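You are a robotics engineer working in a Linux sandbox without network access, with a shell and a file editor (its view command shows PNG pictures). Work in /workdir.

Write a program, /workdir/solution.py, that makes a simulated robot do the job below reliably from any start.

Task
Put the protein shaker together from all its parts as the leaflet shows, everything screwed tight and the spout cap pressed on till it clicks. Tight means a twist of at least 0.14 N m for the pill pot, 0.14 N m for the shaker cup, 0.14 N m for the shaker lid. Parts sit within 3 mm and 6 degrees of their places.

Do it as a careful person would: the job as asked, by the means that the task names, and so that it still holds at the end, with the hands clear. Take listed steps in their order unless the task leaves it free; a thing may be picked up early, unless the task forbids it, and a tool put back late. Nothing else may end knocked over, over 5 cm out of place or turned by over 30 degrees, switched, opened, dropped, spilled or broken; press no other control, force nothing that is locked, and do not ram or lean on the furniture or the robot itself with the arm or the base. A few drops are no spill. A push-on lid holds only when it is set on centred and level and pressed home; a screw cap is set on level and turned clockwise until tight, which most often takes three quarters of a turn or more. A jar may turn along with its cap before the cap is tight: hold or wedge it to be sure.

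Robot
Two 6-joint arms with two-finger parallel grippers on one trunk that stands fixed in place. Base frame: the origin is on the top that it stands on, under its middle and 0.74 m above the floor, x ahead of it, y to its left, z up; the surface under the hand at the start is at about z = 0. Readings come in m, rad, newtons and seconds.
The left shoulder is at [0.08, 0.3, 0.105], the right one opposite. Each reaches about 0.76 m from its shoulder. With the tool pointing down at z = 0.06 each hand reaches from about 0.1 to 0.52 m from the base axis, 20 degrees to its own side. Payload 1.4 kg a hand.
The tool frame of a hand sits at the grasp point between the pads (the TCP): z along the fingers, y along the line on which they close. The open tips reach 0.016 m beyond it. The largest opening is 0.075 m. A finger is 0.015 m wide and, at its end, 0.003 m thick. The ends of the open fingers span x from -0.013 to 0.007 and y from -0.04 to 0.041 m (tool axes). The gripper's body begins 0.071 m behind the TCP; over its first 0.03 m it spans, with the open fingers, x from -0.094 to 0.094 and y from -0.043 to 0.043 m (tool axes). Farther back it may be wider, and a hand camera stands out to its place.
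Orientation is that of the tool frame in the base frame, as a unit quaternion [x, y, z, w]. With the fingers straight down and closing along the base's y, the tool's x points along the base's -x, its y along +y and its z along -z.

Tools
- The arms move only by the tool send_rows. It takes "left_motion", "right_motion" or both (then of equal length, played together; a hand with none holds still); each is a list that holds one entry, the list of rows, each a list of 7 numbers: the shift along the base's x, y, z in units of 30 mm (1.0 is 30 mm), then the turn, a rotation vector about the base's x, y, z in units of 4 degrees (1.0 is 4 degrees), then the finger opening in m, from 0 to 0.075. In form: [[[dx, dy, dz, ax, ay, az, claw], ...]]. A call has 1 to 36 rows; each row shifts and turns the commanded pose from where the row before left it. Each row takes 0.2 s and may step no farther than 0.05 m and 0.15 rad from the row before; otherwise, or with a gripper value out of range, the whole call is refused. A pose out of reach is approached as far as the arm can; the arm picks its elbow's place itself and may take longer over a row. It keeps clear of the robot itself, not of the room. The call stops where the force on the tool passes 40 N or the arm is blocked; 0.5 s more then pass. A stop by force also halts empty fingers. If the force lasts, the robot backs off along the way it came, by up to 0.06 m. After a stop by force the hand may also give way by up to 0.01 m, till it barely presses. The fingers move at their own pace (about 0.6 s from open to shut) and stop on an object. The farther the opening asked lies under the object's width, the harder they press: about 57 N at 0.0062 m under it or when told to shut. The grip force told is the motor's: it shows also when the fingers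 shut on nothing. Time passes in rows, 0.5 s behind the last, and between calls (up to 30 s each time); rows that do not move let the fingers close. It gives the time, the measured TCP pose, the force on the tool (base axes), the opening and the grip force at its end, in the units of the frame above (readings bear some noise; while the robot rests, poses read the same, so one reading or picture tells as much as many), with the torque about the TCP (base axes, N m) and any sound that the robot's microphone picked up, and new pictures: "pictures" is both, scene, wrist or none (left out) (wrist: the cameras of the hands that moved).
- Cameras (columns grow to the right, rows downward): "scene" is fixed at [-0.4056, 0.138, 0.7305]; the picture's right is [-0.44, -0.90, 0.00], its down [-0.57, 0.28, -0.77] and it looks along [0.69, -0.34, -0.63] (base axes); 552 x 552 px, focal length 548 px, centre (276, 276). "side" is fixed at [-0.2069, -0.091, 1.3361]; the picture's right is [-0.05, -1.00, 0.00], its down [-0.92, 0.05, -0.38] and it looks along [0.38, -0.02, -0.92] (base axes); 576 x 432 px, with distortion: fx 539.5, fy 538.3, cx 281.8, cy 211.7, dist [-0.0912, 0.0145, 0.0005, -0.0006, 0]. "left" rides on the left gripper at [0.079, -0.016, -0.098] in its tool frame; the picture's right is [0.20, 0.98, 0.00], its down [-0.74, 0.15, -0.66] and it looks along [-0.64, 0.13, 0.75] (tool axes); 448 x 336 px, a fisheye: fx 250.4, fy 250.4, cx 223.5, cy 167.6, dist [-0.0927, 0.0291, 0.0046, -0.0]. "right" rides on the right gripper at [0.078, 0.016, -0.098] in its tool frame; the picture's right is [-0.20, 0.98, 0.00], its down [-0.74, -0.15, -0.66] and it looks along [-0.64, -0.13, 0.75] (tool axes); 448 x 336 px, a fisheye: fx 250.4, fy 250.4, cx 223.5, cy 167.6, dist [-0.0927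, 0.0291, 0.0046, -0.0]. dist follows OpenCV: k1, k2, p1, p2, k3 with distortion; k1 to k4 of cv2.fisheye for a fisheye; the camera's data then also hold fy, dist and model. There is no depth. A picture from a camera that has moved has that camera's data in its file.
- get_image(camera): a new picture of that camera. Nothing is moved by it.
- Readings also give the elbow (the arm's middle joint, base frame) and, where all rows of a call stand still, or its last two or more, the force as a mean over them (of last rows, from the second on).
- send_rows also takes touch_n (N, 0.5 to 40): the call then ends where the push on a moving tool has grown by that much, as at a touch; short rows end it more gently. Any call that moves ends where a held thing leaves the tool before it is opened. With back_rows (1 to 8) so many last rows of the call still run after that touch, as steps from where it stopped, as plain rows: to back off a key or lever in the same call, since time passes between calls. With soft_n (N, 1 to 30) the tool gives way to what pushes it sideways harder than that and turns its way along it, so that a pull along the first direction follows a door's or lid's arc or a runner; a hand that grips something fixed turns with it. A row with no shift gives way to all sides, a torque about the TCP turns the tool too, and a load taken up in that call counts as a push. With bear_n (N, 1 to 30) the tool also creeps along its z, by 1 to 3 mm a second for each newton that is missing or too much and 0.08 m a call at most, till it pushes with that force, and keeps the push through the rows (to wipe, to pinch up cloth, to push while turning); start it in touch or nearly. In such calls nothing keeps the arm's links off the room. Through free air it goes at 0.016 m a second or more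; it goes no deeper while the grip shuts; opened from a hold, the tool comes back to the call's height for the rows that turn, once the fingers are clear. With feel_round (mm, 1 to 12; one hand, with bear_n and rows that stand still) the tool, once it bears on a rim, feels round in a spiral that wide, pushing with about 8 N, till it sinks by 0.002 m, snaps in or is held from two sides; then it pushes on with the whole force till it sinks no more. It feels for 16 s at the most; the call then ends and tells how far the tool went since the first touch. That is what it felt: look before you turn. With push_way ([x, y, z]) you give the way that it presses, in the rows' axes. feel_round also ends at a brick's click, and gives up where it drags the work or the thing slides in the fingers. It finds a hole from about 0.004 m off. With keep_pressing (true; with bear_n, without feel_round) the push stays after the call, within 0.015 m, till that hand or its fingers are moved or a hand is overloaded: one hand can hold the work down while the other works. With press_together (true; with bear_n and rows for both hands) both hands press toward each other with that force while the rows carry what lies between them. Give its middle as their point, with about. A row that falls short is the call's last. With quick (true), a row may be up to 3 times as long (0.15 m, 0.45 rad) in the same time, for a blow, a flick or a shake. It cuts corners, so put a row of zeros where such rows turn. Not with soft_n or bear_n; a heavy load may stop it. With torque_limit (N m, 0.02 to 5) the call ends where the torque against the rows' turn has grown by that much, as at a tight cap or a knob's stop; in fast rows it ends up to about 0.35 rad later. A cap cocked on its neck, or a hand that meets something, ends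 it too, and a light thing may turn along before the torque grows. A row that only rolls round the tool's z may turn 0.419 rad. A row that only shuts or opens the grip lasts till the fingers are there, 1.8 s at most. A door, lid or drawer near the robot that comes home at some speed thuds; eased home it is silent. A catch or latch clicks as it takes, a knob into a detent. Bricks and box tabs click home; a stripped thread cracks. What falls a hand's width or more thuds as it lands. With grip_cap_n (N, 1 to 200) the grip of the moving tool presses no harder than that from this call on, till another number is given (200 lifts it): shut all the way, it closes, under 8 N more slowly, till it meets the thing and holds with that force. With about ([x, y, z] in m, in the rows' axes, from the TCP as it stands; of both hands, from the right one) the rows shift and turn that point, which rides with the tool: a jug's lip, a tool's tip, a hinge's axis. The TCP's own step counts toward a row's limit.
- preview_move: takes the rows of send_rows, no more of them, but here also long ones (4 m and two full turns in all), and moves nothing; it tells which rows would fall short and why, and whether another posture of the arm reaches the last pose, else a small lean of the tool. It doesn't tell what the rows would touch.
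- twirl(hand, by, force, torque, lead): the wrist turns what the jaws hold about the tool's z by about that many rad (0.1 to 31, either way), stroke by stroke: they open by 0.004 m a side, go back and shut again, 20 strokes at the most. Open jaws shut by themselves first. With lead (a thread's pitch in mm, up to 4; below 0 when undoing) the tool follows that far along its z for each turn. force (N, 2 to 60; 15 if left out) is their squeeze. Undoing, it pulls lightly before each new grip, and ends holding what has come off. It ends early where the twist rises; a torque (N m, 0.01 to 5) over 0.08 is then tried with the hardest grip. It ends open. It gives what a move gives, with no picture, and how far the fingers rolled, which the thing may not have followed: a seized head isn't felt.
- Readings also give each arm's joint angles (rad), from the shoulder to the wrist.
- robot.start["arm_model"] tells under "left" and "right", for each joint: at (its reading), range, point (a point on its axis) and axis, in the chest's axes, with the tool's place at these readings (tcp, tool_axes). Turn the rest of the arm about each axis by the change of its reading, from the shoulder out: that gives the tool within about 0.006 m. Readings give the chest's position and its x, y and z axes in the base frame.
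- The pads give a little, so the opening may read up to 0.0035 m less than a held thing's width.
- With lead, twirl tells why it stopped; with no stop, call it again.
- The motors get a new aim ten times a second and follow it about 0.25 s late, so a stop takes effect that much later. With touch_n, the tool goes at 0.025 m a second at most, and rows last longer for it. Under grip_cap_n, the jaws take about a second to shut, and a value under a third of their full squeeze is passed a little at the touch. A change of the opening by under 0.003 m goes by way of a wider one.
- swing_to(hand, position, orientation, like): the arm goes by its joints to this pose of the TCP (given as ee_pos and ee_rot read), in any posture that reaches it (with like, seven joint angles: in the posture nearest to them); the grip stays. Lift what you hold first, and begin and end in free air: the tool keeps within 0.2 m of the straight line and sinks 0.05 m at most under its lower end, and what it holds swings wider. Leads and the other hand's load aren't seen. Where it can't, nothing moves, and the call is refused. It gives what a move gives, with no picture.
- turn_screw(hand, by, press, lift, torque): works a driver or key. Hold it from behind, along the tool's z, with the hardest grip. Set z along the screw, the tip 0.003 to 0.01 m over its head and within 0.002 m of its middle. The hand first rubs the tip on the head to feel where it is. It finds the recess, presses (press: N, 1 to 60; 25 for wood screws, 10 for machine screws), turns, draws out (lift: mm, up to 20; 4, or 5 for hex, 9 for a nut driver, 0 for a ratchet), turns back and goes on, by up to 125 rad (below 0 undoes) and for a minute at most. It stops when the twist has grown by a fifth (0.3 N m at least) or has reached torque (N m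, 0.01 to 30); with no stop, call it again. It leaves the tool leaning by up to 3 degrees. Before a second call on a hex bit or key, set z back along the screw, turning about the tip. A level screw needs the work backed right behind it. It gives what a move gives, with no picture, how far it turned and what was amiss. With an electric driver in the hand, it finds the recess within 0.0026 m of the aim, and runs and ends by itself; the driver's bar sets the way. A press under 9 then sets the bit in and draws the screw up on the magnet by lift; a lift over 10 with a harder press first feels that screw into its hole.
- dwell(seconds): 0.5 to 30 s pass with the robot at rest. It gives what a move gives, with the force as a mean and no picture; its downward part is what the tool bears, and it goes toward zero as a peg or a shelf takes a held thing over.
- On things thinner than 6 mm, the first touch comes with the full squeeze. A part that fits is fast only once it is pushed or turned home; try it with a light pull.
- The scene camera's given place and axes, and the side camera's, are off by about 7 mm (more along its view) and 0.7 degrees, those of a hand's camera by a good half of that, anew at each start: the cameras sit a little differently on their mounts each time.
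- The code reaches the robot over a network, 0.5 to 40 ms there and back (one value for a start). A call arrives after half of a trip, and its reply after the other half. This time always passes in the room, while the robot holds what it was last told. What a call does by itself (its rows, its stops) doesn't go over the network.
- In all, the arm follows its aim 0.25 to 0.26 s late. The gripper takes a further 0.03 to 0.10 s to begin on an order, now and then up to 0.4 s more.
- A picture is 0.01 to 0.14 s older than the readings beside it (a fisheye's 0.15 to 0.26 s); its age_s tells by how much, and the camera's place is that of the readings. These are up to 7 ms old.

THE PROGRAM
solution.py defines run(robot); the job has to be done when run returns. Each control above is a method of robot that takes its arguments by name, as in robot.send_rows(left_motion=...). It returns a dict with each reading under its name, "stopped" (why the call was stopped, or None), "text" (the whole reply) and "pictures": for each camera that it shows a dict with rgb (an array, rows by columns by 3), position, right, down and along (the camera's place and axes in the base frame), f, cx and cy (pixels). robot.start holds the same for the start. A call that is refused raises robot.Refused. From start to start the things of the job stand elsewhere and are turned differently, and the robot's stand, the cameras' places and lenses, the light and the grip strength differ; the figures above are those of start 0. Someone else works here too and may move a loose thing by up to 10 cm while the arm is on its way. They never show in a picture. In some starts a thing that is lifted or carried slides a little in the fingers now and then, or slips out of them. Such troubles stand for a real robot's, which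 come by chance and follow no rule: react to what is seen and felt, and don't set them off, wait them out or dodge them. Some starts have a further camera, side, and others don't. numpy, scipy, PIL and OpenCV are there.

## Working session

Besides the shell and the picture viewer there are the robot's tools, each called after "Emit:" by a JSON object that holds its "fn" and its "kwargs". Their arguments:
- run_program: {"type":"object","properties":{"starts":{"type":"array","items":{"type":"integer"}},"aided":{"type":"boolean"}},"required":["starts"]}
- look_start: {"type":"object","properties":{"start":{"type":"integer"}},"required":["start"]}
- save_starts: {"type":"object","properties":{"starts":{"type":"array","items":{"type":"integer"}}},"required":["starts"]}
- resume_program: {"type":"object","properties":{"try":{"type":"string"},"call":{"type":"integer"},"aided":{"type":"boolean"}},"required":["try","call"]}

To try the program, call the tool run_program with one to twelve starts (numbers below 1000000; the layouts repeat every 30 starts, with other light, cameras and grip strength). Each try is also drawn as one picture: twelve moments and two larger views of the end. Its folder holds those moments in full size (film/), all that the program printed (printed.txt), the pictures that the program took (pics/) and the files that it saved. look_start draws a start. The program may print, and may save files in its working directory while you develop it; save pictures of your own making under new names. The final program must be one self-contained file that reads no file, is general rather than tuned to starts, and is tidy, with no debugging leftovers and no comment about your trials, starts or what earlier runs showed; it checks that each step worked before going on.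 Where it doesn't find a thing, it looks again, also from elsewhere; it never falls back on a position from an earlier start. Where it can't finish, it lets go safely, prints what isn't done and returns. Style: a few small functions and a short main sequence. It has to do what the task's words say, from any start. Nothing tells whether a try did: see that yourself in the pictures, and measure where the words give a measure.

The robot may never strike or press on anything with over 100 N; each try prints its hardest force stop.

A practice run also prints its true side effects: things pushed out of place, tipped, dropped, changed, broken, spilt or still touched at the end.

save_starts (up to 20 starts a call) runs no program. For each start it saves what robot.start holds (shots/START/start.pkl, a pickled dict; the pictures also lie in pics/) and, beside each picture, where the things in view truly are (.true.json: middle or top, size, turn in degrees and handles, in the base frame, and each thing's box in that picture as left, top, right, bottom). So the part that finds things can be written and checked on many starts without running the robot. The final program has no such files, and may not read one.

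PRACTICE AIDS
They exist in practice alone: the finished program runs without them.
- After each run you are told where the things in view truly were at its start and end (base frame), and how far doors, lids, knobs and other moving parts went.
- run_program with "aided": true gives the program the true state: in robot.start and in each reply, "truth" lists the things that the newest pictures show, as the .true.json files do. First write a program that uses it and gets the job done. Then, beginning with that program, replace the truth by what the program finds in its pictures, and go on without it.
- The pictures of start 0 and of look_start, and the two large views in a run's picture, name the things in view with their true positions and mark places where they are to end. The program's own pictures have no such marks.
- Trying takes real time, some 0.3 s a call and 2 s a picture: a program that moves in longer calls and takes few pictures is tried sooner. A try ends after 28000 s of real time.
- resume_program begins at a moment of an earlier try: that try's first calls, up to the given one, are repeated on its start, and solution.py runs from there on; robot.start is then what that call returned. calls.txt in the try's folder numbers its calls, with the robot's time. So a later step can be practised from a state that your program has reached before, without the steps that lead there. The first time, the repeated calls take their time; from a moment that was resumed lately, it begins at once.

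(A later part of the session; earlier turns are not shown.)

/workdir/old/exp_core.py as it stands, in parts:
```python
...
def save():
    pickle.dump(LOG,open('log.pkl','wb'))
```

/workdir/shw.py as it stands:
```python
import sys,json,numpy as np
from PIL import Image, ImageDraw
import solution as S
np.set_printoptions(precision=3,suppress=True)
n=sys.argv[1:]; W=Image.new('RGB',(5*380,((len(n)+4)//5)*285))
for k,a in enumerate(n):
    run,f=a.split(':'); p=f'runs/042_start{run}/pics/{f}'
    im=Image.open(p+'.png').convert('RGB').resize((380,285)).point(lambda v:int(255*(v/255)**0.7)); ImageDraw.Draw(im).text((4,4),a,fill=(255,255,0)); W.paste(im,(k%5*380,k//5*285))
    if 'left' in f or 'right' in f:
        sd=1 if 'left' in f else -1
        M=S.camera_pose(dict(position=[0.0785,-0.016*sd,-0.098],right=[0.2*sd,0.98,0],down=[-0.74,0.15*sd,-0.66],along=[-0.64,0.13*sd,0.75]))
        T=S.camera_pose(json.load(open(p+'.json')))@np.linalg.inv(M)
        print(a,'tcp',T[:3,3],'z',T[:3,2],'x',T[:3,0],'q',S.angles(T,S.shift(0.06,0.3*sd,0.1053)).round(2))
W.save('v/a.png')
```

Emit:
{"fn": "run_program", "kwargs": {"starts": [1080,1084,1087,1089,1090,1098,1099,1102,1108,1109]}}

```text
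start 1080: the program ran to its end; ended at 1199 s after 746 calls; force stops 0; side effects: none; picture: runs/044_start1080/film.png
truly, at the start (base frame, m): powder pot middle [0.306, -0.023, 0.025], turned 176.0 degrees; powder scoop middle [0.09, 0.122, 0.022], turned 77.0 degrees; pill divider middle [0.113, -0.162, 0.012], turned -63.0 degrees; carry loop middle [0.449, -0.112, 0.004], turned -62.0 degrees; mixing grid middle [0.276, -0.129, 0.01], turned -45.0 degrees; pill pot middle [0.14, -0.072, 0.019], turned -137.0 degrees; shaker cup middle [0.544, -0.204, 0.081], turned 151.0 degrees; shaker lid middle [0.363, -0.274, 0.016], turned -121.0 degrees; spout cap middle [0.225, -0.217, 0.01], turned 156.0 degrees; red day pod middle [0.508, -0.446, 0.014], turned -41.0 degrees; green day pod middle [0.566, -0.388, 0.014], turned -48.0 degrees; blue day pod middle [0.624, -0.33, 0.014], turned -39.0 degrees; leaflet middle [0.475, 0.112, 0.133], turned -48.0 degrees; yellow day pod middle [0.558, -0.496, 0.014], turned -43.0 degrees; purple day pod middle [0.616, -0.438, 0.014], turned -47.0 degrees; pink day pod middle [0.674, -0.38, 0.014], turned -42.0 degrees
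truly, at the end (base frame, m): powder pot middle [0.329, -0.072, 0.025], turned 172.0 degrees; powder scoop middle [0.331, -0.071, 0.026], turned -125.0 degrees; pill divider middle [0.328, -0.067, 0.065], turned 25.0 degrees; carry loop middle [0.326, -0.084, 0.218], turned -105.0 degrees; mixing grid middle [0.329, -0.072, 0.234], turned -15.0 degrees; pill pot middle [0.329, -0.072, 0.059], turned 6.0 degrees; shaker cup middle [0.329, -0.072, 0.151], turned -3.0 degrees; shaker lid middle [0.329, -0.072, 0.239], turned 104.0 degrees; spout cap middle [0.329, -0.072, 0.249], turned -129.0 degrees; leaflet middle [0.475, 0.112, 0.133], turned -48.0 degrees; red day pod middle [0.508, -0.446, 0.014], turned -41.0 degrees; green day pod middle [0.566, -0.388, 0.014], turned -48.0 degrees; yellow day pod middle [0.558, -0.496, 0.014], turned -43.0 degrees
Trouble: the scoop is not where it was.
The shaker is put together.

start 1084: the program ran to its end; ended at 2212 s after 618 calls; force stops 0; side effects: none; picture: runs/044_start1084/film.png
truly, at the start (base frame, m): powder pot middle [0.359, -0.123, 0.025], turned -166.0 degrees; powder scoop middle [0.441, -0.208, 0.022], turned 38.0 degrees; pill divider middle [0.087, -0.089, 0.012], turned 60.0 degrees; carry loop middle [0.513, -0.154, 0.004], turned -172.0 degrees; mixing grid middle [0.276, -0.175, 0.01], turned -145.0 degrees; pill pot middle [0.292, -0.041, 0.019], turned 173.0 degrees; shaker cup middle [0.252, -0.427, 0.081], turned -76.0 degrees; shaker lid middle [0.405, -0.288, 0.016], turned -116.0 degrees; spout cap middle [0.185, -0.096, 0.01], turned 129.0 degrees; red day pod middle [0.544, -0.482, 0.014], turned -41.0 degrees; green day pod middle [0.602, -0.424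, 0.014], turned -48.0 degrees; blue day pod middle [0.66, -0.366, 0.014], turned -39.0 degrees; leaflet middle [0.522, 0.083, 0.133], turned -45.0 degrees; yellow day pod middle [0.593, -0.531, 0.014], turned -43.0 degrees; purple day pod middle [0.651, -0.473, 0.014], turned -47.0 degrees; pink day pod middle [0.709, -0.415, 0.014], turned -42.0 degrees
truly, at the end (base frame, m): powder pot middle [0.368, -0.089, 0.025], turned 176.0 degrees; powder scoop middle [0.365, -0.09, 0.026], turned -59.0 degrees; pill divider middle [0.087, -0.089, 0.012], turned 60.0 degrees; carry loop middle [0.513, -0.154, 0.004], turned -172.0 degrees; mixing grid middle [0.276, -0.175, 0.01], turned -145.0 degrees; pill pot middle [0.33, 0.022, 0.019], turned -114.0 degrees; shaker cup middle [0.252, -0.427, 0.081], turned -76.0 degrees; shaker lid middle [0.405, -0.288, 0.016], turned -116.0 degrees; spout cap middle [0.185, -0.096, 0.01], turned 129.0 degrees; red day pod middle [0.544, -0.482, 0.014], turned -41.0 degrees
Trouble: the shaker is not where it was.
Trouble: the shaker is not where it was.
Trouble: the shaker is not where it was.
Trouble: the shaker is not where it was.
Trouble: the shaker is not where it was.
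Trouble: the shaker is not where it was.
Trouble: the shaker is not where it was.
Trouble: the right hand has met something.
Trouble: the shaker is not where it was.
Trouble: the shaker is not where it was.
Not done: tighten the pill pot, put on the divider, put on the cup, tighten the cup, put on the carry loop, put on the mixing grid, put on the lid, tighten the lid, put on the spout cap.

start 1087: the program ran to its end; ended at 1245 s after 801 calls; force stops 0; side effects: none; picture: runs/044_start1087/film.png
truly, at the start (base frame, m): powder pot middle [0.402, -0.165, 0.025], turned 175.0 degrees; powder scoop middle [0.202, -0.233, 0.022], turned 149.0 degrees; pill divider middle [0.154, -0.033, 0.012], turned -47.0 degrees; carry loop middle [0.572, -0.203, 0.004], turned 122.0 degrees; mixing grid middle [0.28, -0.012, 0.01], turned -36.0 degrees; pill pot middle [0.194, 0.044, 0.019], turned 79.0 degrees; shaker cup middle [0.263, -0.113, 0.081], turned 61.0 degrees; shaker lid middle [0.311, -0.272, 0.016], turned 149.0 degrees; spout cap middle [0.135, -0.209, 0.01], turned 97.0 degrees; red day pod middle [0.508, -0.446, 0.014], turned -41.0 degrees; green day pod middle [0.566, -0.388, 0.014], turned -48.0 degrees; leaflet middle [0.464, 0.133, 0.133], turned -47.0 degrees; blue day pod middle [0.624, -0.33, 0.014], turned -39.0 degrees; yellow day pod middle [0.558, -0.496, 0.014], turned -43.0 degrees; purple day pod middle [0.616, -0.438, 0.014], turned -47.0 degrees; pink day pod middle [0.674, -0.38, 0.014], turned -42.0 degrees
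truly, at the end (base frame, m): powder pot middle [0.394, -0.028, 0.025], turned 103.0 degrees; powder scoop middle [0.394, -0.029, 0.026], turned 97.0 degrees; pill divider middle [0.398, -0.03, 0.065], turned -113.0 degrees; carry loop middle [0.381, -0.03, 0.218], turned -172.0 degrees; mixing grid middle [0.393, -0.029, 0.234], turned -55.0 degrees; pill pot middle [0.394, -0.028, 0.059], turned 71.0 degrees; shaker cup middle [0.394, -0.028, 0.151], turned -127.0 degrees; shaker lid middle [0.394, -0.028, 0.239], turned 27.0 degrees; spout cap middle [0.394, -0.028, 0.249], turned -172.0 degrees; leaflet middle [0.464, 0.133, 0.133], turned -47.0 degrees; red day pod middle [0.508, -0.446, 0.014], turned -41.0 degrees; green day pod middle [0.566, -0.388, 0.014], turned -48.0 degrees; yellow day pod middle [0.558, -0.496, 0.014], turned -43.0 degrees
Trouble: the pill pot is not where it was.
The shaker is put together.

start 1089: the program ran to its end; ended at 2340 s after 1098 calls; force stops 0; side effects: none; picture: runs/044_start1089/film.png
truly, at the start (base frame, m): powder pot middle [0.268, 0.112, 0.025], turned -103.0 degrees; powder scoop middle [0.545, 0.167, 0.022], turned -17.0 degrees; pill divider middle [0.48, -0.154, 0.012], turned -50.0 degrees; carry loop middle [0.435, -0.001, 0.004], turned -98.0 degrees; mixing grid middle [0.332, -0.217, 0.01], turned 4.0 degrees; pill pot middle [0.379, 0.106, 0.019], turned -136.0 degrees; shaker cup middle [0.549, 0.009, 0.081], turned -78.0 degrees; shaker lid middle [0.241, 0.022, 0.016], turned -15.0 degrees; spout cap middle [0.4, -0.109, 0.01], turned -163.0 degrees; leaflet middle [0.353, 0.336, 0.133], turned -2.0 degrees
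truly, at the end (base frame, m): powder pot middle [0.259, -0.177, 0.025], turned 176.0 degrees; carry loop middle [0.253, -0.188, 0.218], turned -120.0 degrees; mixing grid middle [0.26, -0.177, 0.234], turned -26.0 degrees; pill pot middle [0.259, -0.177, 0.059], turned 11.0 degrees; shaker cup middle [0.259, -0.177, 0.151], turned 105.0 degrees; shaker lid middle [0.259, -0.177, 0.239], turned 137.0 degrees; spout cap middle [0.259, -0.177, 0.249], turned 138.0 degrees; leaflet middle [0.353, 0.336, 0.133], turned -2.0 degrees
Trouble: the scoop is not seen at the shaker.
Trouble: the scoop cannot be looked at closely.
Trouble: the scoop cannot be looked at closely.
Trouble: the scoop cannot be looked at closely.
Trouble: there is no room to work on the scoop.
Trouble: the mixing grid is not seen at the shaker.
The shaker is put together.

start 1090: the program ran to its end; ended at 1157 s after 771 calls; force stops 0; side effects: none; picture: runs/044_start1090/film.png
truly, at the start (base frame, m): powder pot middle [0.382, -0.348, 0.025], turned 169.0 degrees; powder scoop middle [0.294, -0.111, 0.022], turned -20.0 degrees; pill divider middle [0.367, -0.086, 0.012], turned -45.0 degrees; carry loop middle [0.23, -0.181, 0.004], turned 22.0 degrees; mixing grid middle [0.135, -0.218, 0.01], turned 123.0 degrees; pill pot middle [0.152, -0.042, 0.019], turned 84.0 degrees; shaker cup middle [0.357, -0.231, 0.081], turned 29.0 degrees; shaker lid middle [0.239, -0.315, 0.016], turned 97.0 degrees; spout cap middle [0.452, -0.281, 0.01], turned -158.0 degrees; green day pod middle [0.566, -0.459, 0.014], turned -48.0 degrees; red day pod middle [0.508, -0.517, 0.014], turned -41.0 degrees; blue day pod middle [0.624, -0.401, 0.014], turned -39.0 degrees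; leaflet middle [0.486, 0.048, 0.133], turned -45.0 degrees; purple day pod middle [0.616, -0.508, 0.014], turned -47.0 degrees; yellow day pod middle [0.558, -0.566, 0.014], turned -43.0 degrees; pink day pod middle [0.674, -0.45, 0.014], turned -42.0 degrees
truly, at the end (base frame, m): powder pot middle [0.302, -0.034, 0.025], turned -85.0 degrees; powder scoop middle [0.302, -0.035, 0.026], turned -149.0 degrees; pill divider middle [0.307, -0.034, 0.065], turned -98.0 degrees; carry loop middle [0.306, -0.021, 0.218], turned 71.0 degrees; mixing grid middle [0.302, -0.033, 0.234], turned -166.0 degrees; pill pot middle [0.302, -0.034, 0.059], turned 173.0 degrees; shaker cup middle [0.302, -0.034, 0.151], turned -129.0 degrees; shaker lid middle [0.302, -0.034, 0.239], turned 19.0 degrees; spout cap middle [0.302, -0.034, 0.249], turned -113.0 degrees; leaflet middle [0.486, 0.048, 0.133], turned -45.0 degrees; red day pod middle [0.508, -0.517, 0.014], turned -41.0 degrees; green day pod middle [0.566, -0.459, 0.014], turned -48.0 degrees
The shaker is put together.

start 1098: the program ran to its end; ended at 1206 s after 740 calls; force stops 0; side effects: none; picture: runs/044_start1098/film.png
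truly, at the start (base frame, m): powder pot middle [0.166, -0.085, 0.025], turned 16.0 degrees; powder scoop middle [0.257, -0.149, 0.022], turned -82.0 degrees; pill divider middle [0.4, -0.025, 0.012], turned -53.0 degrees; carry loop middle [0.152, -0.282, 0.004], turned 95.0 degrees; mixing grid middle [0.452, -0.088, 0.01], turned 177.0 degrees; pill pot middle [0.315, 0.186, 0.019], turned 119.0 degrees; shaker cup middle [0.319, -0.442, 0.081], turned 125.0 degrees; shaker lid middle [0.371, -0.273, 0.016], turned 33.0 degrees; spout cap middle [0.254, -0.03, 0.01], turned 74.0 degrees; blue day pod middle [0.408, -0.525, 0.014], turned -84.0 degrees; green day pod middle [0.326, -0.525, 0.014], turned -93.0 degrees; leaflet middle [0.622, -0.097, 0.133], turned -89.0 degrees; red day pod middle [0.244, -0.525, 0.014], turned -86.0 degrees; orange day pod middle [0.49, -0.56, 0.014], turned -95.0 degrees; pink day pod middle [0.408, -0.595, 0.014], turned -87.0 degrees; purple day pod middle [0.326, -0.595, 0.014], turned -92.0 degrees
truly, at the end (base frame, m): powder pot middle [0.332, -0.073, 0.025], turned -7.0 degrees; carry loop middle [0.338, -0.062, 0.218], turned 61.0 degrees; mixing grid middle [0.332, -0.073, 0.234], turned -169.0 degrees; pill pot middle [0.332, -0.073, 0.059], turned -99.0 degrees; shaker cup middle [0.332, -0.073, 0.151], turned 16.0 degrees; shaker lid middle [0.332, -0.073, 0.239], turned -101.0 degrees; spout cap middle [0.332, -0.073, 0.249], turned 134.0 degrees; red day pod middle [0.244, -0.525, 0.014], turned -86.0 degrees; green day pod middle [0.326, -0.525, 0.014], turned -93.0 degrees; yellow day pod middle [0.244, -0.595, 0.014], turned -88.0 degrees; blue day pod middle [0.408, -0.525, 0.014], turned -84.0 degrees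; purple day pod middle [0.326, -0.595, 0.014], turned -92.0 degrees; pink day pod middle [0.408, -0.595, 0.014], turned -87.0 degrees; orange day pod middle [0.49, -0.56, 0.014], turned -95.0 degrees
Trouble: the carry loop is not where it was.
The shaker is put together.

start 1099: the program ran to its end; ended at 1377 s after 895 calls; force stops 0; side effects: none; picture: runs/044_start1099/film.png
truly, at the start (base frame, m): powder pot middle [0.218, 0.083, 0.025], turned 94.0 degrees; powder scoop middle [0.325, -0.064, 0.022], turned 85.0 degrees; pill divider middle [0.035, -0.098, 0.012], turned 98.0 degrees; carry loop middle [0.551, -0.253, 0.004], turned -120.0 degrees; mixing grid middle [0.167, -0.096, 0.01], turned -98.0 degrees; pill pot middle [0.243, -0.296, 0.019], turned 148.0 degrees; shaker cup middle [0.316, -0.378, 0.081], turned -74.0 degrees; shaker lid middle [0.401, -0.128, 0.016], turned 159.0 degrees; spout cap middle [0.272, -0.114, 0.01], turned -129.0 degrees; green day pod middle [0.531, -0.424, 0.014], turned -48.0 degrees; red day pod middle [0.473, -0.482, 0.014], turned -41.0 degrees; blue day pod middle [0.589, -0.366, 0.014], turned -39.0 degrees; purple day pod middle [0.581, -0.473, 0.014], turned -47.0 degrees; leaflet middle [0.479, 0.051, 0.133], turned -44.0 degrees; yellow day pod middle [0.523, -0.531, 0.014], turned -43.0 degrees; pink day pod middle [0.639, -0.415, 0.014], turned -42.0 degrees
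truly, at the end (base frame, m): powder pot middle [0.431, -0.207, 0.025], turned -132.0 degrees; powder scoop middle [0.431, -0.208, 0.026], turned -60.0 degrees; pill divider middle [0.432, -0.202, 0.065], turned -18.0 degrees; carry loop middle [0.42, -0.214, 0.218], turned -150.0 degrees; mixing grid middle [0.431, -0.208, 0.234], turned -98.0 degrees; pill pot middle [0.431, -0.207, 0.059], turned -169.0 degrees; shaker cup middle [0.431, -0.207, 0.151], turned 135.0 degrees; shaker lid middle [0.431, -0.207, 0.239], turned 39.0 degrees; spout cap middle [0.431, -0.207, 0.249], turned -159.0 degrees; leaflet middle [0.479, 0.051, 0.133], turned -44.0 degrees; red day pod middle [0.473, -0.482, 0.014], turned -41.0 degrees; green day pod middle [0.531, -0.424, 0.014], turned -48.0 degrees; yellow day pod middle [0.523, -0.531, 0.014], turned -43.0 degrees
The shaker is put together.

start 1102: the program ran to its end; ended at 1435 s after 840 calls; force stops 0; side effects: none; picture: runs/044_start1102/film.png
truly, at the start (base frame, m): powder pot middle [0.207, -0.427, 0.025], turned -138.0 degrees; powder scoop middle [0.231, -0.001, 0.022], turned 17.0 degrees; pill divider middle [0.389, -0.225, 0.012], turned -157.0 degrees; carry loop middle [0.184, -0.106, 0.004], turned 24.0 degrees; mixing grid middle [0.288, -0.206, 0.01], turned 120.0 degrees; pill pot middle [0.362, -0.325, 0.019], turned 23.0 degrees; shaker cup middle [0.488, -0.476, 0.081], turned 165.0 degrees; shaker lid middle [0.526, -0.273, 0.016], turned -29.0 degrees; spout cap middle [0.424, -0.146, 0.01], turned -35.0 degrees; leaflet middle [0.473, 0.031, 0.133], turned -43.0 degrees; green day pod middle [0.602, -0.494, 0.014], turned -48.0 degrees; red day pod middle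 [0.544, -0.552, 0.014], turned -41.0 degrees; blue day pod middle [0.66, -0.436, 0.014], turned -39.0 degrees; purple day pod middle [0.651, -0.544, 0.014], turned -47.0 degrees; orange day pod middle [0.742, -0.403, 0.014], turned -50.0 degrees; yellow day pod middle [0.593, -0.602, 0.014], turned -43.0 degrees
truly, at the end (base frame, m): powder pot middle [0.302, -0.031, 0.025], turned 47.0 degrees; pill divider middle [0.305, -0.027, 0.065], turned -46.0 degrees; carry loop middle [0.311, -0.022, 0.218], turned 45.0 degrees; mixing grid middle [0.302, -0.031, 0.234], turned 106.0 degrees; pill pot middle [0.302, -0.031, 0.059], turned -119.0 degrees; shaker cup middle [0.302, -0.031, 0.151], turned 60.0 degrees; shaker lid middle [0.302, -0.031, 0.239], turned -164.0 degrees; spout cap middle [0.302, -0.031, 0.249], turned -20.0 degrees; leaflet middle [0.473, 0.031, 0.133], turned -43.0 degrees
Trouble: the left arm cannot reach.
Trouble: the left arm cannot reach.
The shaker is put together.

start 1108: the program ran to its end; ended at 1556 s after 992 calls; force stops 0; side effects: none; picture: runs/044_start1108/film.png
truly, at the start (base frame, m): powder pot middle [0.43, -0.169, 0.025], turned -105.0 degrees; powder scoop middle [0.05, -0.146, 0.022], turned -63.0 degrees; pill divider middle [0.399, -0.078, 0.012], turned 65.0 degrees; carry loop middle [0.297, -0.187, 0.004], turned -116.0 degrees; mixing grid middle [0.223, -0.064, 0.01], turned -143.0 degrees; pill pot middle [0.193, 0.057, 0.019], turned 23.0 degrees; shaker cup middle [0.496, -0.34, 0.081], turned -72.0 degrees; shaker lid middle [0.188, -0.255, 0.016], turned 73.0 degrees; spout cap middle [0.683, -0.247, 0.01], turned 15.0 degrees; green day pod middle [0.602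, -0.494, 0.014], turned -48.0 degrees; red day pod middle [0.544, -0.552, 0.014], turned -41.0 degrees; blue day pod middle [0.66, -0.436, 0.014], turned -39.0 degrees; leaflet middle [0.522, 0.013, 0.133], turned -45.0 degrees; purple day pod middle [0.651, -0.544, 0.014], turned -47.0 degrees; orange day pod middle [0.742, -0.403, 0.014], turned -50.0 degrees; yellow day pod middle [0.593, -0.602, 0.014], turned -43.0 degrees
truly, at the end (base frame, m): powder pot middle [0.405, -0.208, 0.025], turned -63.0 degrees; powder scoop middle [0.403, -0.208, 0.026], turned -169.0 degrees; pill divider middle [0.399, -0.209, 0.065], turned 99.0 degrees; carry loop middle [0.391, -0.21, 0.218], turned -170.0 degrees; mixing grid middle [0.404, -0.208, 0.234], turned -178.0 degrees; pill pot middle [0.405, -0.208, 0.059], turned -59.0 degrees; shaker cup middle [0.405, -0.208, 0.151], turned 117.0 degrees; shaker lid middle [0.405, -0.208, 0.239], turned -52.0 degrees; spout cap middle [0.405, -0.208, 0.249], turned 15.0 degrees; leaflet middle [0.521, 0.001, 0.133], turned -43.0 degrees
Trouble: the right arm cannot reach.
The shaker is put together.

start 1109: the program ran to its end; ended at 1171 s after 774 calls; force stops 0; side effects: none; picture: runs/044_start1109/film.png
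truly, at the start (base frame, m): powder pot middle [0.211, -0.205, 0.025], turned 42.0 degrees; powder scoop middle [0.076, 0.129, 0.022], turned -115.0 degrees; pill divider middle [0.235, -0.114, 0.012], turned -25.0 degrees; carry loop middle [0.327, -0.233, 0.004], turned 97.0 degrees; mixing grid middle [0.335, -0.017, 0.01], turned 133.0 degrees; pill pot middle [0.198, 0.041, 0.019], turned 139.0 degrees; shaker cup middle [0.39, -0.144, 0.081], turned 161.0 degrees; shaker lid middle [0.513, -0.221, 0.016], turned -84.0 degrees; spout cap middle [0.287, -0.424, 0.01], turned 25.0 degrees; red day pod middle [0.544, -0.482, 0.014], turned -41.0 degrees; green day pod middle [0.602, -0.424, 0.014], turned -48.0 degrees; blue day pod middle [0.66, -0.366, 0.014], turned -39.0 degrees; yellow day pod middle [0.593, -0.531, 0.014], turned -43.0 degrees; purple day pod middle [0.651, -0.473, 0.014], turned -47.0 degrees; leaflet middle [0.514, 0.052, 0.133], turned -46.0 degrees; pink day pod middle [0.709, -0.415, 0.014], turned -42.0 degrees
truly, at the end (base frame, m): powder pot middle [0.231, -0.037, 0.025], turned 109.0 degrees; powder scoop middle [0.23, -0.037, 0.026], turned 110.0 degrees; pill divider middle [0.231, -0.032, 0.065], turned 10.0 degrees; carry loop middle [0.232, -0.024, 0.218], turned 88.0 degrees; mixing grid middle [0.231, -0.037, 0.234], turned 100.0 degrees; pill pot middle [0.231, -0.037, 0.059], turned -64.0 degrees; shaker cup middle [0.231, -0.037, 0.151], turned 7.0 degrees; shaker lid middle [0.231, -0.037, 0.239], turned 141.0 degrees; spout cap middle [0.231, -0.037, 0.249], turned 114.0 degrees; leaflet middle [0.514, 0.052, 0.133], turned -46.0 degrees; red day pod middle [0.544, -0.482, 0.014], turned -41.0 degrees
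The shaker is put together.
```

```bash
cd /workdir; for d in runs/044_*; do echo "== $d"; cat $d/printed.txt | cut -c1-220; done
```

```text
== runs/044_start1080
Trouble: the scoop is not where it was.
The shaker is put together.
== runs/044_start1084
Trouble: the shaker is not where it was.
Trouble: the shaker is not where it was.
Trouble: the shaker is not where it was.
Trouble: the shaker is not where it was.
Trouble: the shaker is not where it was.
Trouble: the shaker is not where it was.
Trouble: the shaker is not where it was.
Trouble: the right hand has met something.
Trouble: the shaker is not where it was.
Trouble: the shaker is not where it was.
Not done: tighten the pill pot, put on the divider, put on the cup, tighten the cup, put on the carry loop, put on the mixing grid, put on the lid, tighten the lid, put on the spout cap.
== runs/044_start1087
Trouble: the pill pot is not where it was.
The shaker is put together.
== runs/044_start1089
Trouble: the scoop is not seen at the shaker.
Trouble: the scoop cannot be looked at closely.
Trouble: the scoop cannot be looked at closely.
Trouble: the scoop cannot be looked at closely.
Trouble: there is no room to work on the scoop.
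Trouble: the mixing grid is not seen at the shaker.
The shaker is put together.
== runs/044_start1090
The shaker is put together.
== runs/044_start1098
Trouble: the carry loop is not where it was.
The shaker is put together.
== runs/044_start1099
The shaker is put together.
== runs/044_start1102
Trouble: the left arm cannot reach.
Trouble: the left arm cannot reach.
The shaker is put together.
== runs/044_start1108
Trouble: the right arm cannot reach.
The shaker is put together.
== runs/044_start1109
The shaker is put together.
```

View /workdir/runs/044_start1084/film.png

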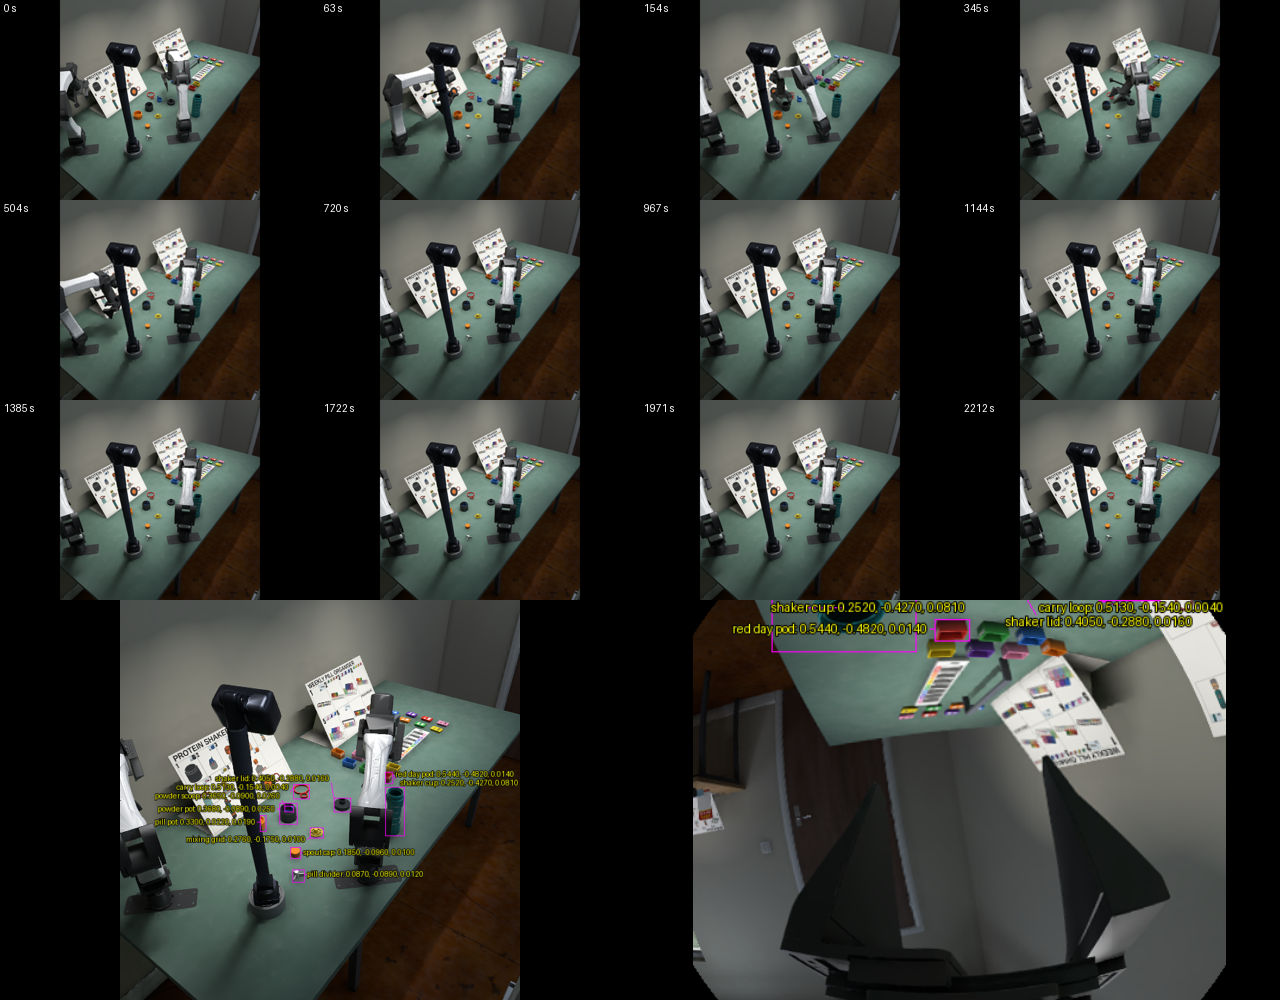

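View /workdir/runs/044_start1089/film.png

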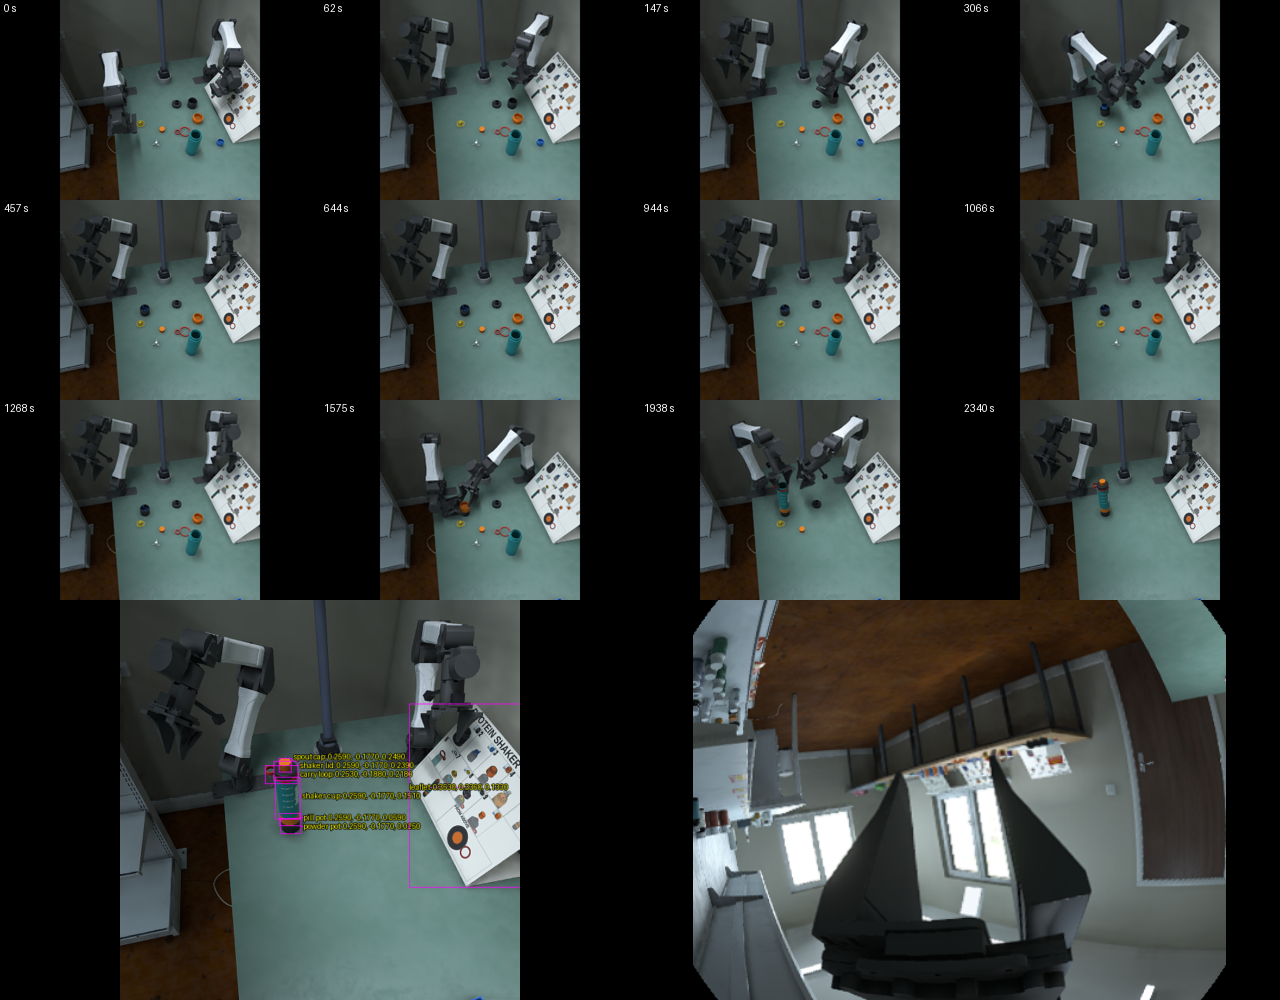

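```bash
cd /workdir; sed -i 's/042_start/044_start/' shw.py; ls runs/044_start1084/pics | grep png | sed 's/.png//' | tr '\n' ' '; echo; ls runs/044_start1089/pics | grep png | sed 's/.png//' | tr '\n' ' '
```

```text
000_left 000_right 000_scene 000_side 003_left 008_right 011_scene 012_side 015_left 017_left 020_left 022_left 025_left 027_left 032_right 034_right 037_right 039_right 042_right 044_right 049_right 060_right 062_right 068_right 071_right 077_right 080_right 085_right 089_right 098_right 101_right 110_right 111_left 115_right 116_left 123_right 125_left 128_right 129_left 137_right 138_left 148_left 149_right 153_right 158_right 160_right 165_right 166_left 173_right 174_left 176_right 177_left 180_right 181_left 188_right 189_left 196_right 197_left 208_right 209_left 213_left 214_right 218_right 222_scene 223_side 225_left 227_left 231_right 233_right 235_scene 236_side 238_left 241_left 243_left 246_right 248_right 251_right 255_scene 256_side 259_left 261_left 263_left 265_left 268_right 271_right 273_right 275_right 279_right 283_scene 284_side 286_left 288_left 291_right 293_right 296_scene 297_side 299_left 301_left 303_left 307_right 309_right 311_right 315_right 319_scene 320_side 322_left 324_left 327_right 329_right 331_scene 332_side 334_left 336_left 338_left 341_right 344_right 346_right 348_scene 349_side 351_left 353_left 356_left 358_left 361_right 363_right 365_right 367_right 371_right 375_scene 376_side 378_left 380_left 383_right 385_right 387_scene 388_side 390_left 392_left 394_left 397_right 399_right 401_right 405_right 409_scene 410_side 412_left 414_left 417_right 419_right 421_scene 422_side 424_left 426_left 428_left 431_right 433_right 435_right 437_scene 438_side 440_left 442_left 444_left 446_left 449_right 452_right 454_right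 456_right 459_right 463_scene 464_side 466_left 468_left 471_right 473_right 475_scene 476_side 478_left 480_left 482_left 485_right 487_right 489_right 492_scene 493_side 495_left 497_left 499_left 501_left 504_right 506_right 508_right 511_right 514_right 518_scene 519_side 521_left 523_left 526_right 528_right 530_scene 531_side 533_left 535_left 537_left 540_right 542_right 544_right 548_right 555_scene 556_side 558_left 560_left 563_right 565_right 567_scene 568_side 570_left 572_left 574_left 577_right 579_right 581_right 584_scene 585_side 587_left 589_left 591_left 593_left 596_right 598_right 600_right 602_right 606_right 610_scene 611_side 613_left 615_left 618_right 620_right 622_scene 623_side 625_left 627_left 629_left 632_right 634_right 636_right 639_scene 640_side 642_left 644_left 646_left 648_left 651_right 653_right 655_right 657_right 661_right 
000_left 000_right 000_scene 000_side 003_left 007_right 013_scene 014_side 017_left 019_left 022_left 024_left 027_left 029_left 033_right 036_right 039_right 042_right 044_right 047_right 052_left 064_left 066_left 072_left 076_right 087_right 089_right 095_right 099_left 1003_left 1004_right 1008_right 1017_left 101_left 1098_right 109_left 1108_right 1110_right 1116_right 1117_left 111_left 1122_right 1123_left 1130_right 1131_left 1138_right 1139_left 1147_left 1148_right 117_left 121_right 128_right 130_right 137_right 138_left 145_right 146_left 152_right 154_left 167_right 168_left 178_left 179_right 185_scene 186_side 188_left 190_left 193_right 196_right 200_right 202_right 204_right 206_scene 207_side 209_left 211_left 215_right 217_right 219_scene 220_side 222_left 225_left 227_left 230_right 232_right 234_right 240_scene 241_side 244_left 246_left 248_left 250_left 253_right 255_right 258_right 260_right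 266_scene 267_side 269_left 271_left 274_right 276_right 280_right 282_right 284_right 286_scene 287_side 289_left 291_left 294_right 296_right 298_scene 299_side 301_left 303_left 305_left 308_right 311_right 313_right 315_scene 316_side 318_left 320_left 322_left 325_left 328_right 330_right 332_right 334_right 339_scene 340_side 342_left 344_left 347_right 349_right 353_scene 354_side 356_left 358_left 360_left 363_right 365_right 367_right 370_scene 371_side 373_left 375_left 377_left 379_left 382_right 385_right 387_right 389_right 395_scene 396_side 398_left 400_left 403_right 405_right 408_right 410_right 412_right 417_scene 418_side 420_left 422_left 425_right 427_right 430_right 432_right 434_right 438_right 448_right 450_right 459_right 460_left 464_right 465_left 467_right 468_left 481_right 482_left 487_left 488_right 491_right 503_left 619_right 629_right 631_right 635_right 636_left 639_right 640_left 642_right 643_left 646_right 647_left 651_left 652_right 655_right 665_right 668_right 677_right 678_left 686_right 687_left 694_right 695_left 702_right 703_left 709_right 710_left 717_right 718_left 730_right 731_left 740_left 741_right 745_right 757_left 838_right 848_right 850_right 854_right 855_left 860_right 861_left 866_right 867_left 875_right 876_left 882_left 883_right 886_right 892_right 894_right 903_right 904_left 909_right 910_left 917_right 918_left 927_right 928_left 932_left 933_right 938_scene 939_side 941_left 943_left 946_right 948_right 951_right 953_right 954_right 957_right 965_right 967_right 976_right 977_left 982_right 983_left 988_right 989_left 995_right 996_left 
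```

```bash
cd /workdir; python3 shw.py 1084:{173_right,174_left,188_right,196_right,197_left,208_right,209_left,213_left,214_right,218_right,222_scene,225_left,227_left,231_right,279_right} 1089:{178_left,179_right,481_right,932_left,933_right} | cut -c1-90; python3 - <<'E'
from PIL import Image
W=Image.new('RGB',(1920,1500))
for k,n in enumerate((1080,1087,1090,1098,1099,1102,1108,1109)):
    im=Image.open(f'runs/044_start{n}/film.png').convert('RGB'); W.paste(im.resize((640,500)),(k%3*640,k//3*500))
W.save('v/b.png')
E
```

```text
1084:173_right tcp [ 0.367 -0.097  0.087] z [-0.01   0.008 -1.   ] x [-0.07  -0.998 -0.007
1084:174_left tcp [0.288 0.078 0.127] z [ 0.159 -0.492 -0.856] x [-0.244  0.821 -0.517] q 
1084:188_right tcp [ 0.368 -0.093  0.087] z [-0.004  0.013 -1.   ] x [-0.067 -0.998 -0.013
1084:196_right tcp [ 0.368 -0.092  0.086] z [-0.005  0.012 -1.   ] x [-0.066 -0.998 -0.012
1084:197_left tcp [0.288 0.078 0.126] z [ 0.158 -0.492 -0.856] x [-0.242  0.821 -0.517] q 
1084:208_right tcp [ 0.369 -0.091  0.08 ] z [-0.008  0.01  -1.   ] x [-0.07  -0.998 -0.009
1084:209_left tcp [0.288 0.078 0.126] z [ 0.158 -0.493 -0.856] x [-0.242  0.821 -0.517] q 
1084:213_left tcp [0.288 0.078 0.126] z [ 0.158 -0.493 -0.856] x [-0.242  0.821 -0.517] q 
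1084:214_right tcp [ 0.369 -0.091  0.109] z [-0.006  0.011 -1.   ] x [-0.069 -0.998 -0.011
1084:218_right tcp [ 0.382 -0.152  0.077] z [-0.182  0.616 -0.766] x [-0.128  0.758  0.64 
1084:225_left tcp [ 0.264 -0.051  0.157] z [ 0.188 -0.33  -0.925] x [-0.492  0.783 -0.38 ]
1084:227_left tcp [ 0.266 -0.054  0.156] z [ 0.71  -0.033 -0.703] x [-0.704 -0.049 -0.709]
1084:231_right tcp [0.258 0.045 0.153] z [ 0.16   0.311 -0.937] x [-0.537 -0.769 -0.347] q
1084:279_right tcp [ 0.354 -0.029  0.076] z [-0.331  0.562 -0.758] x [-0.309  0.695  0.649
1089:178_left tcp [ 0.204 -0.036  0.065] z [ 0.116 -0.645 -0.755] x [-0.232  0.722 -0.652]
1089:179_right tcp [ 0.254 -0.18   0.119] z [ 0.028 -0.001 -1.   ] x [-0.763 -0.646 -0.02 
1089:481_right tcp [ 0.259 -0.176  0.074] z [ 0.516  0.134 -0.846] x [-0.795 -0.294 -0.532
1089:932_left tcp [ 0.227 -0.077  0.216] z [ 0.158 -0.789 -0.593] x [-0.197  0.564 -0.802]
1089:933_right tcp [ 0.265 -0.177  0.278] z [ 0.563  0.311 -0.766] x [-0.616 -0.459 -0.64 
```

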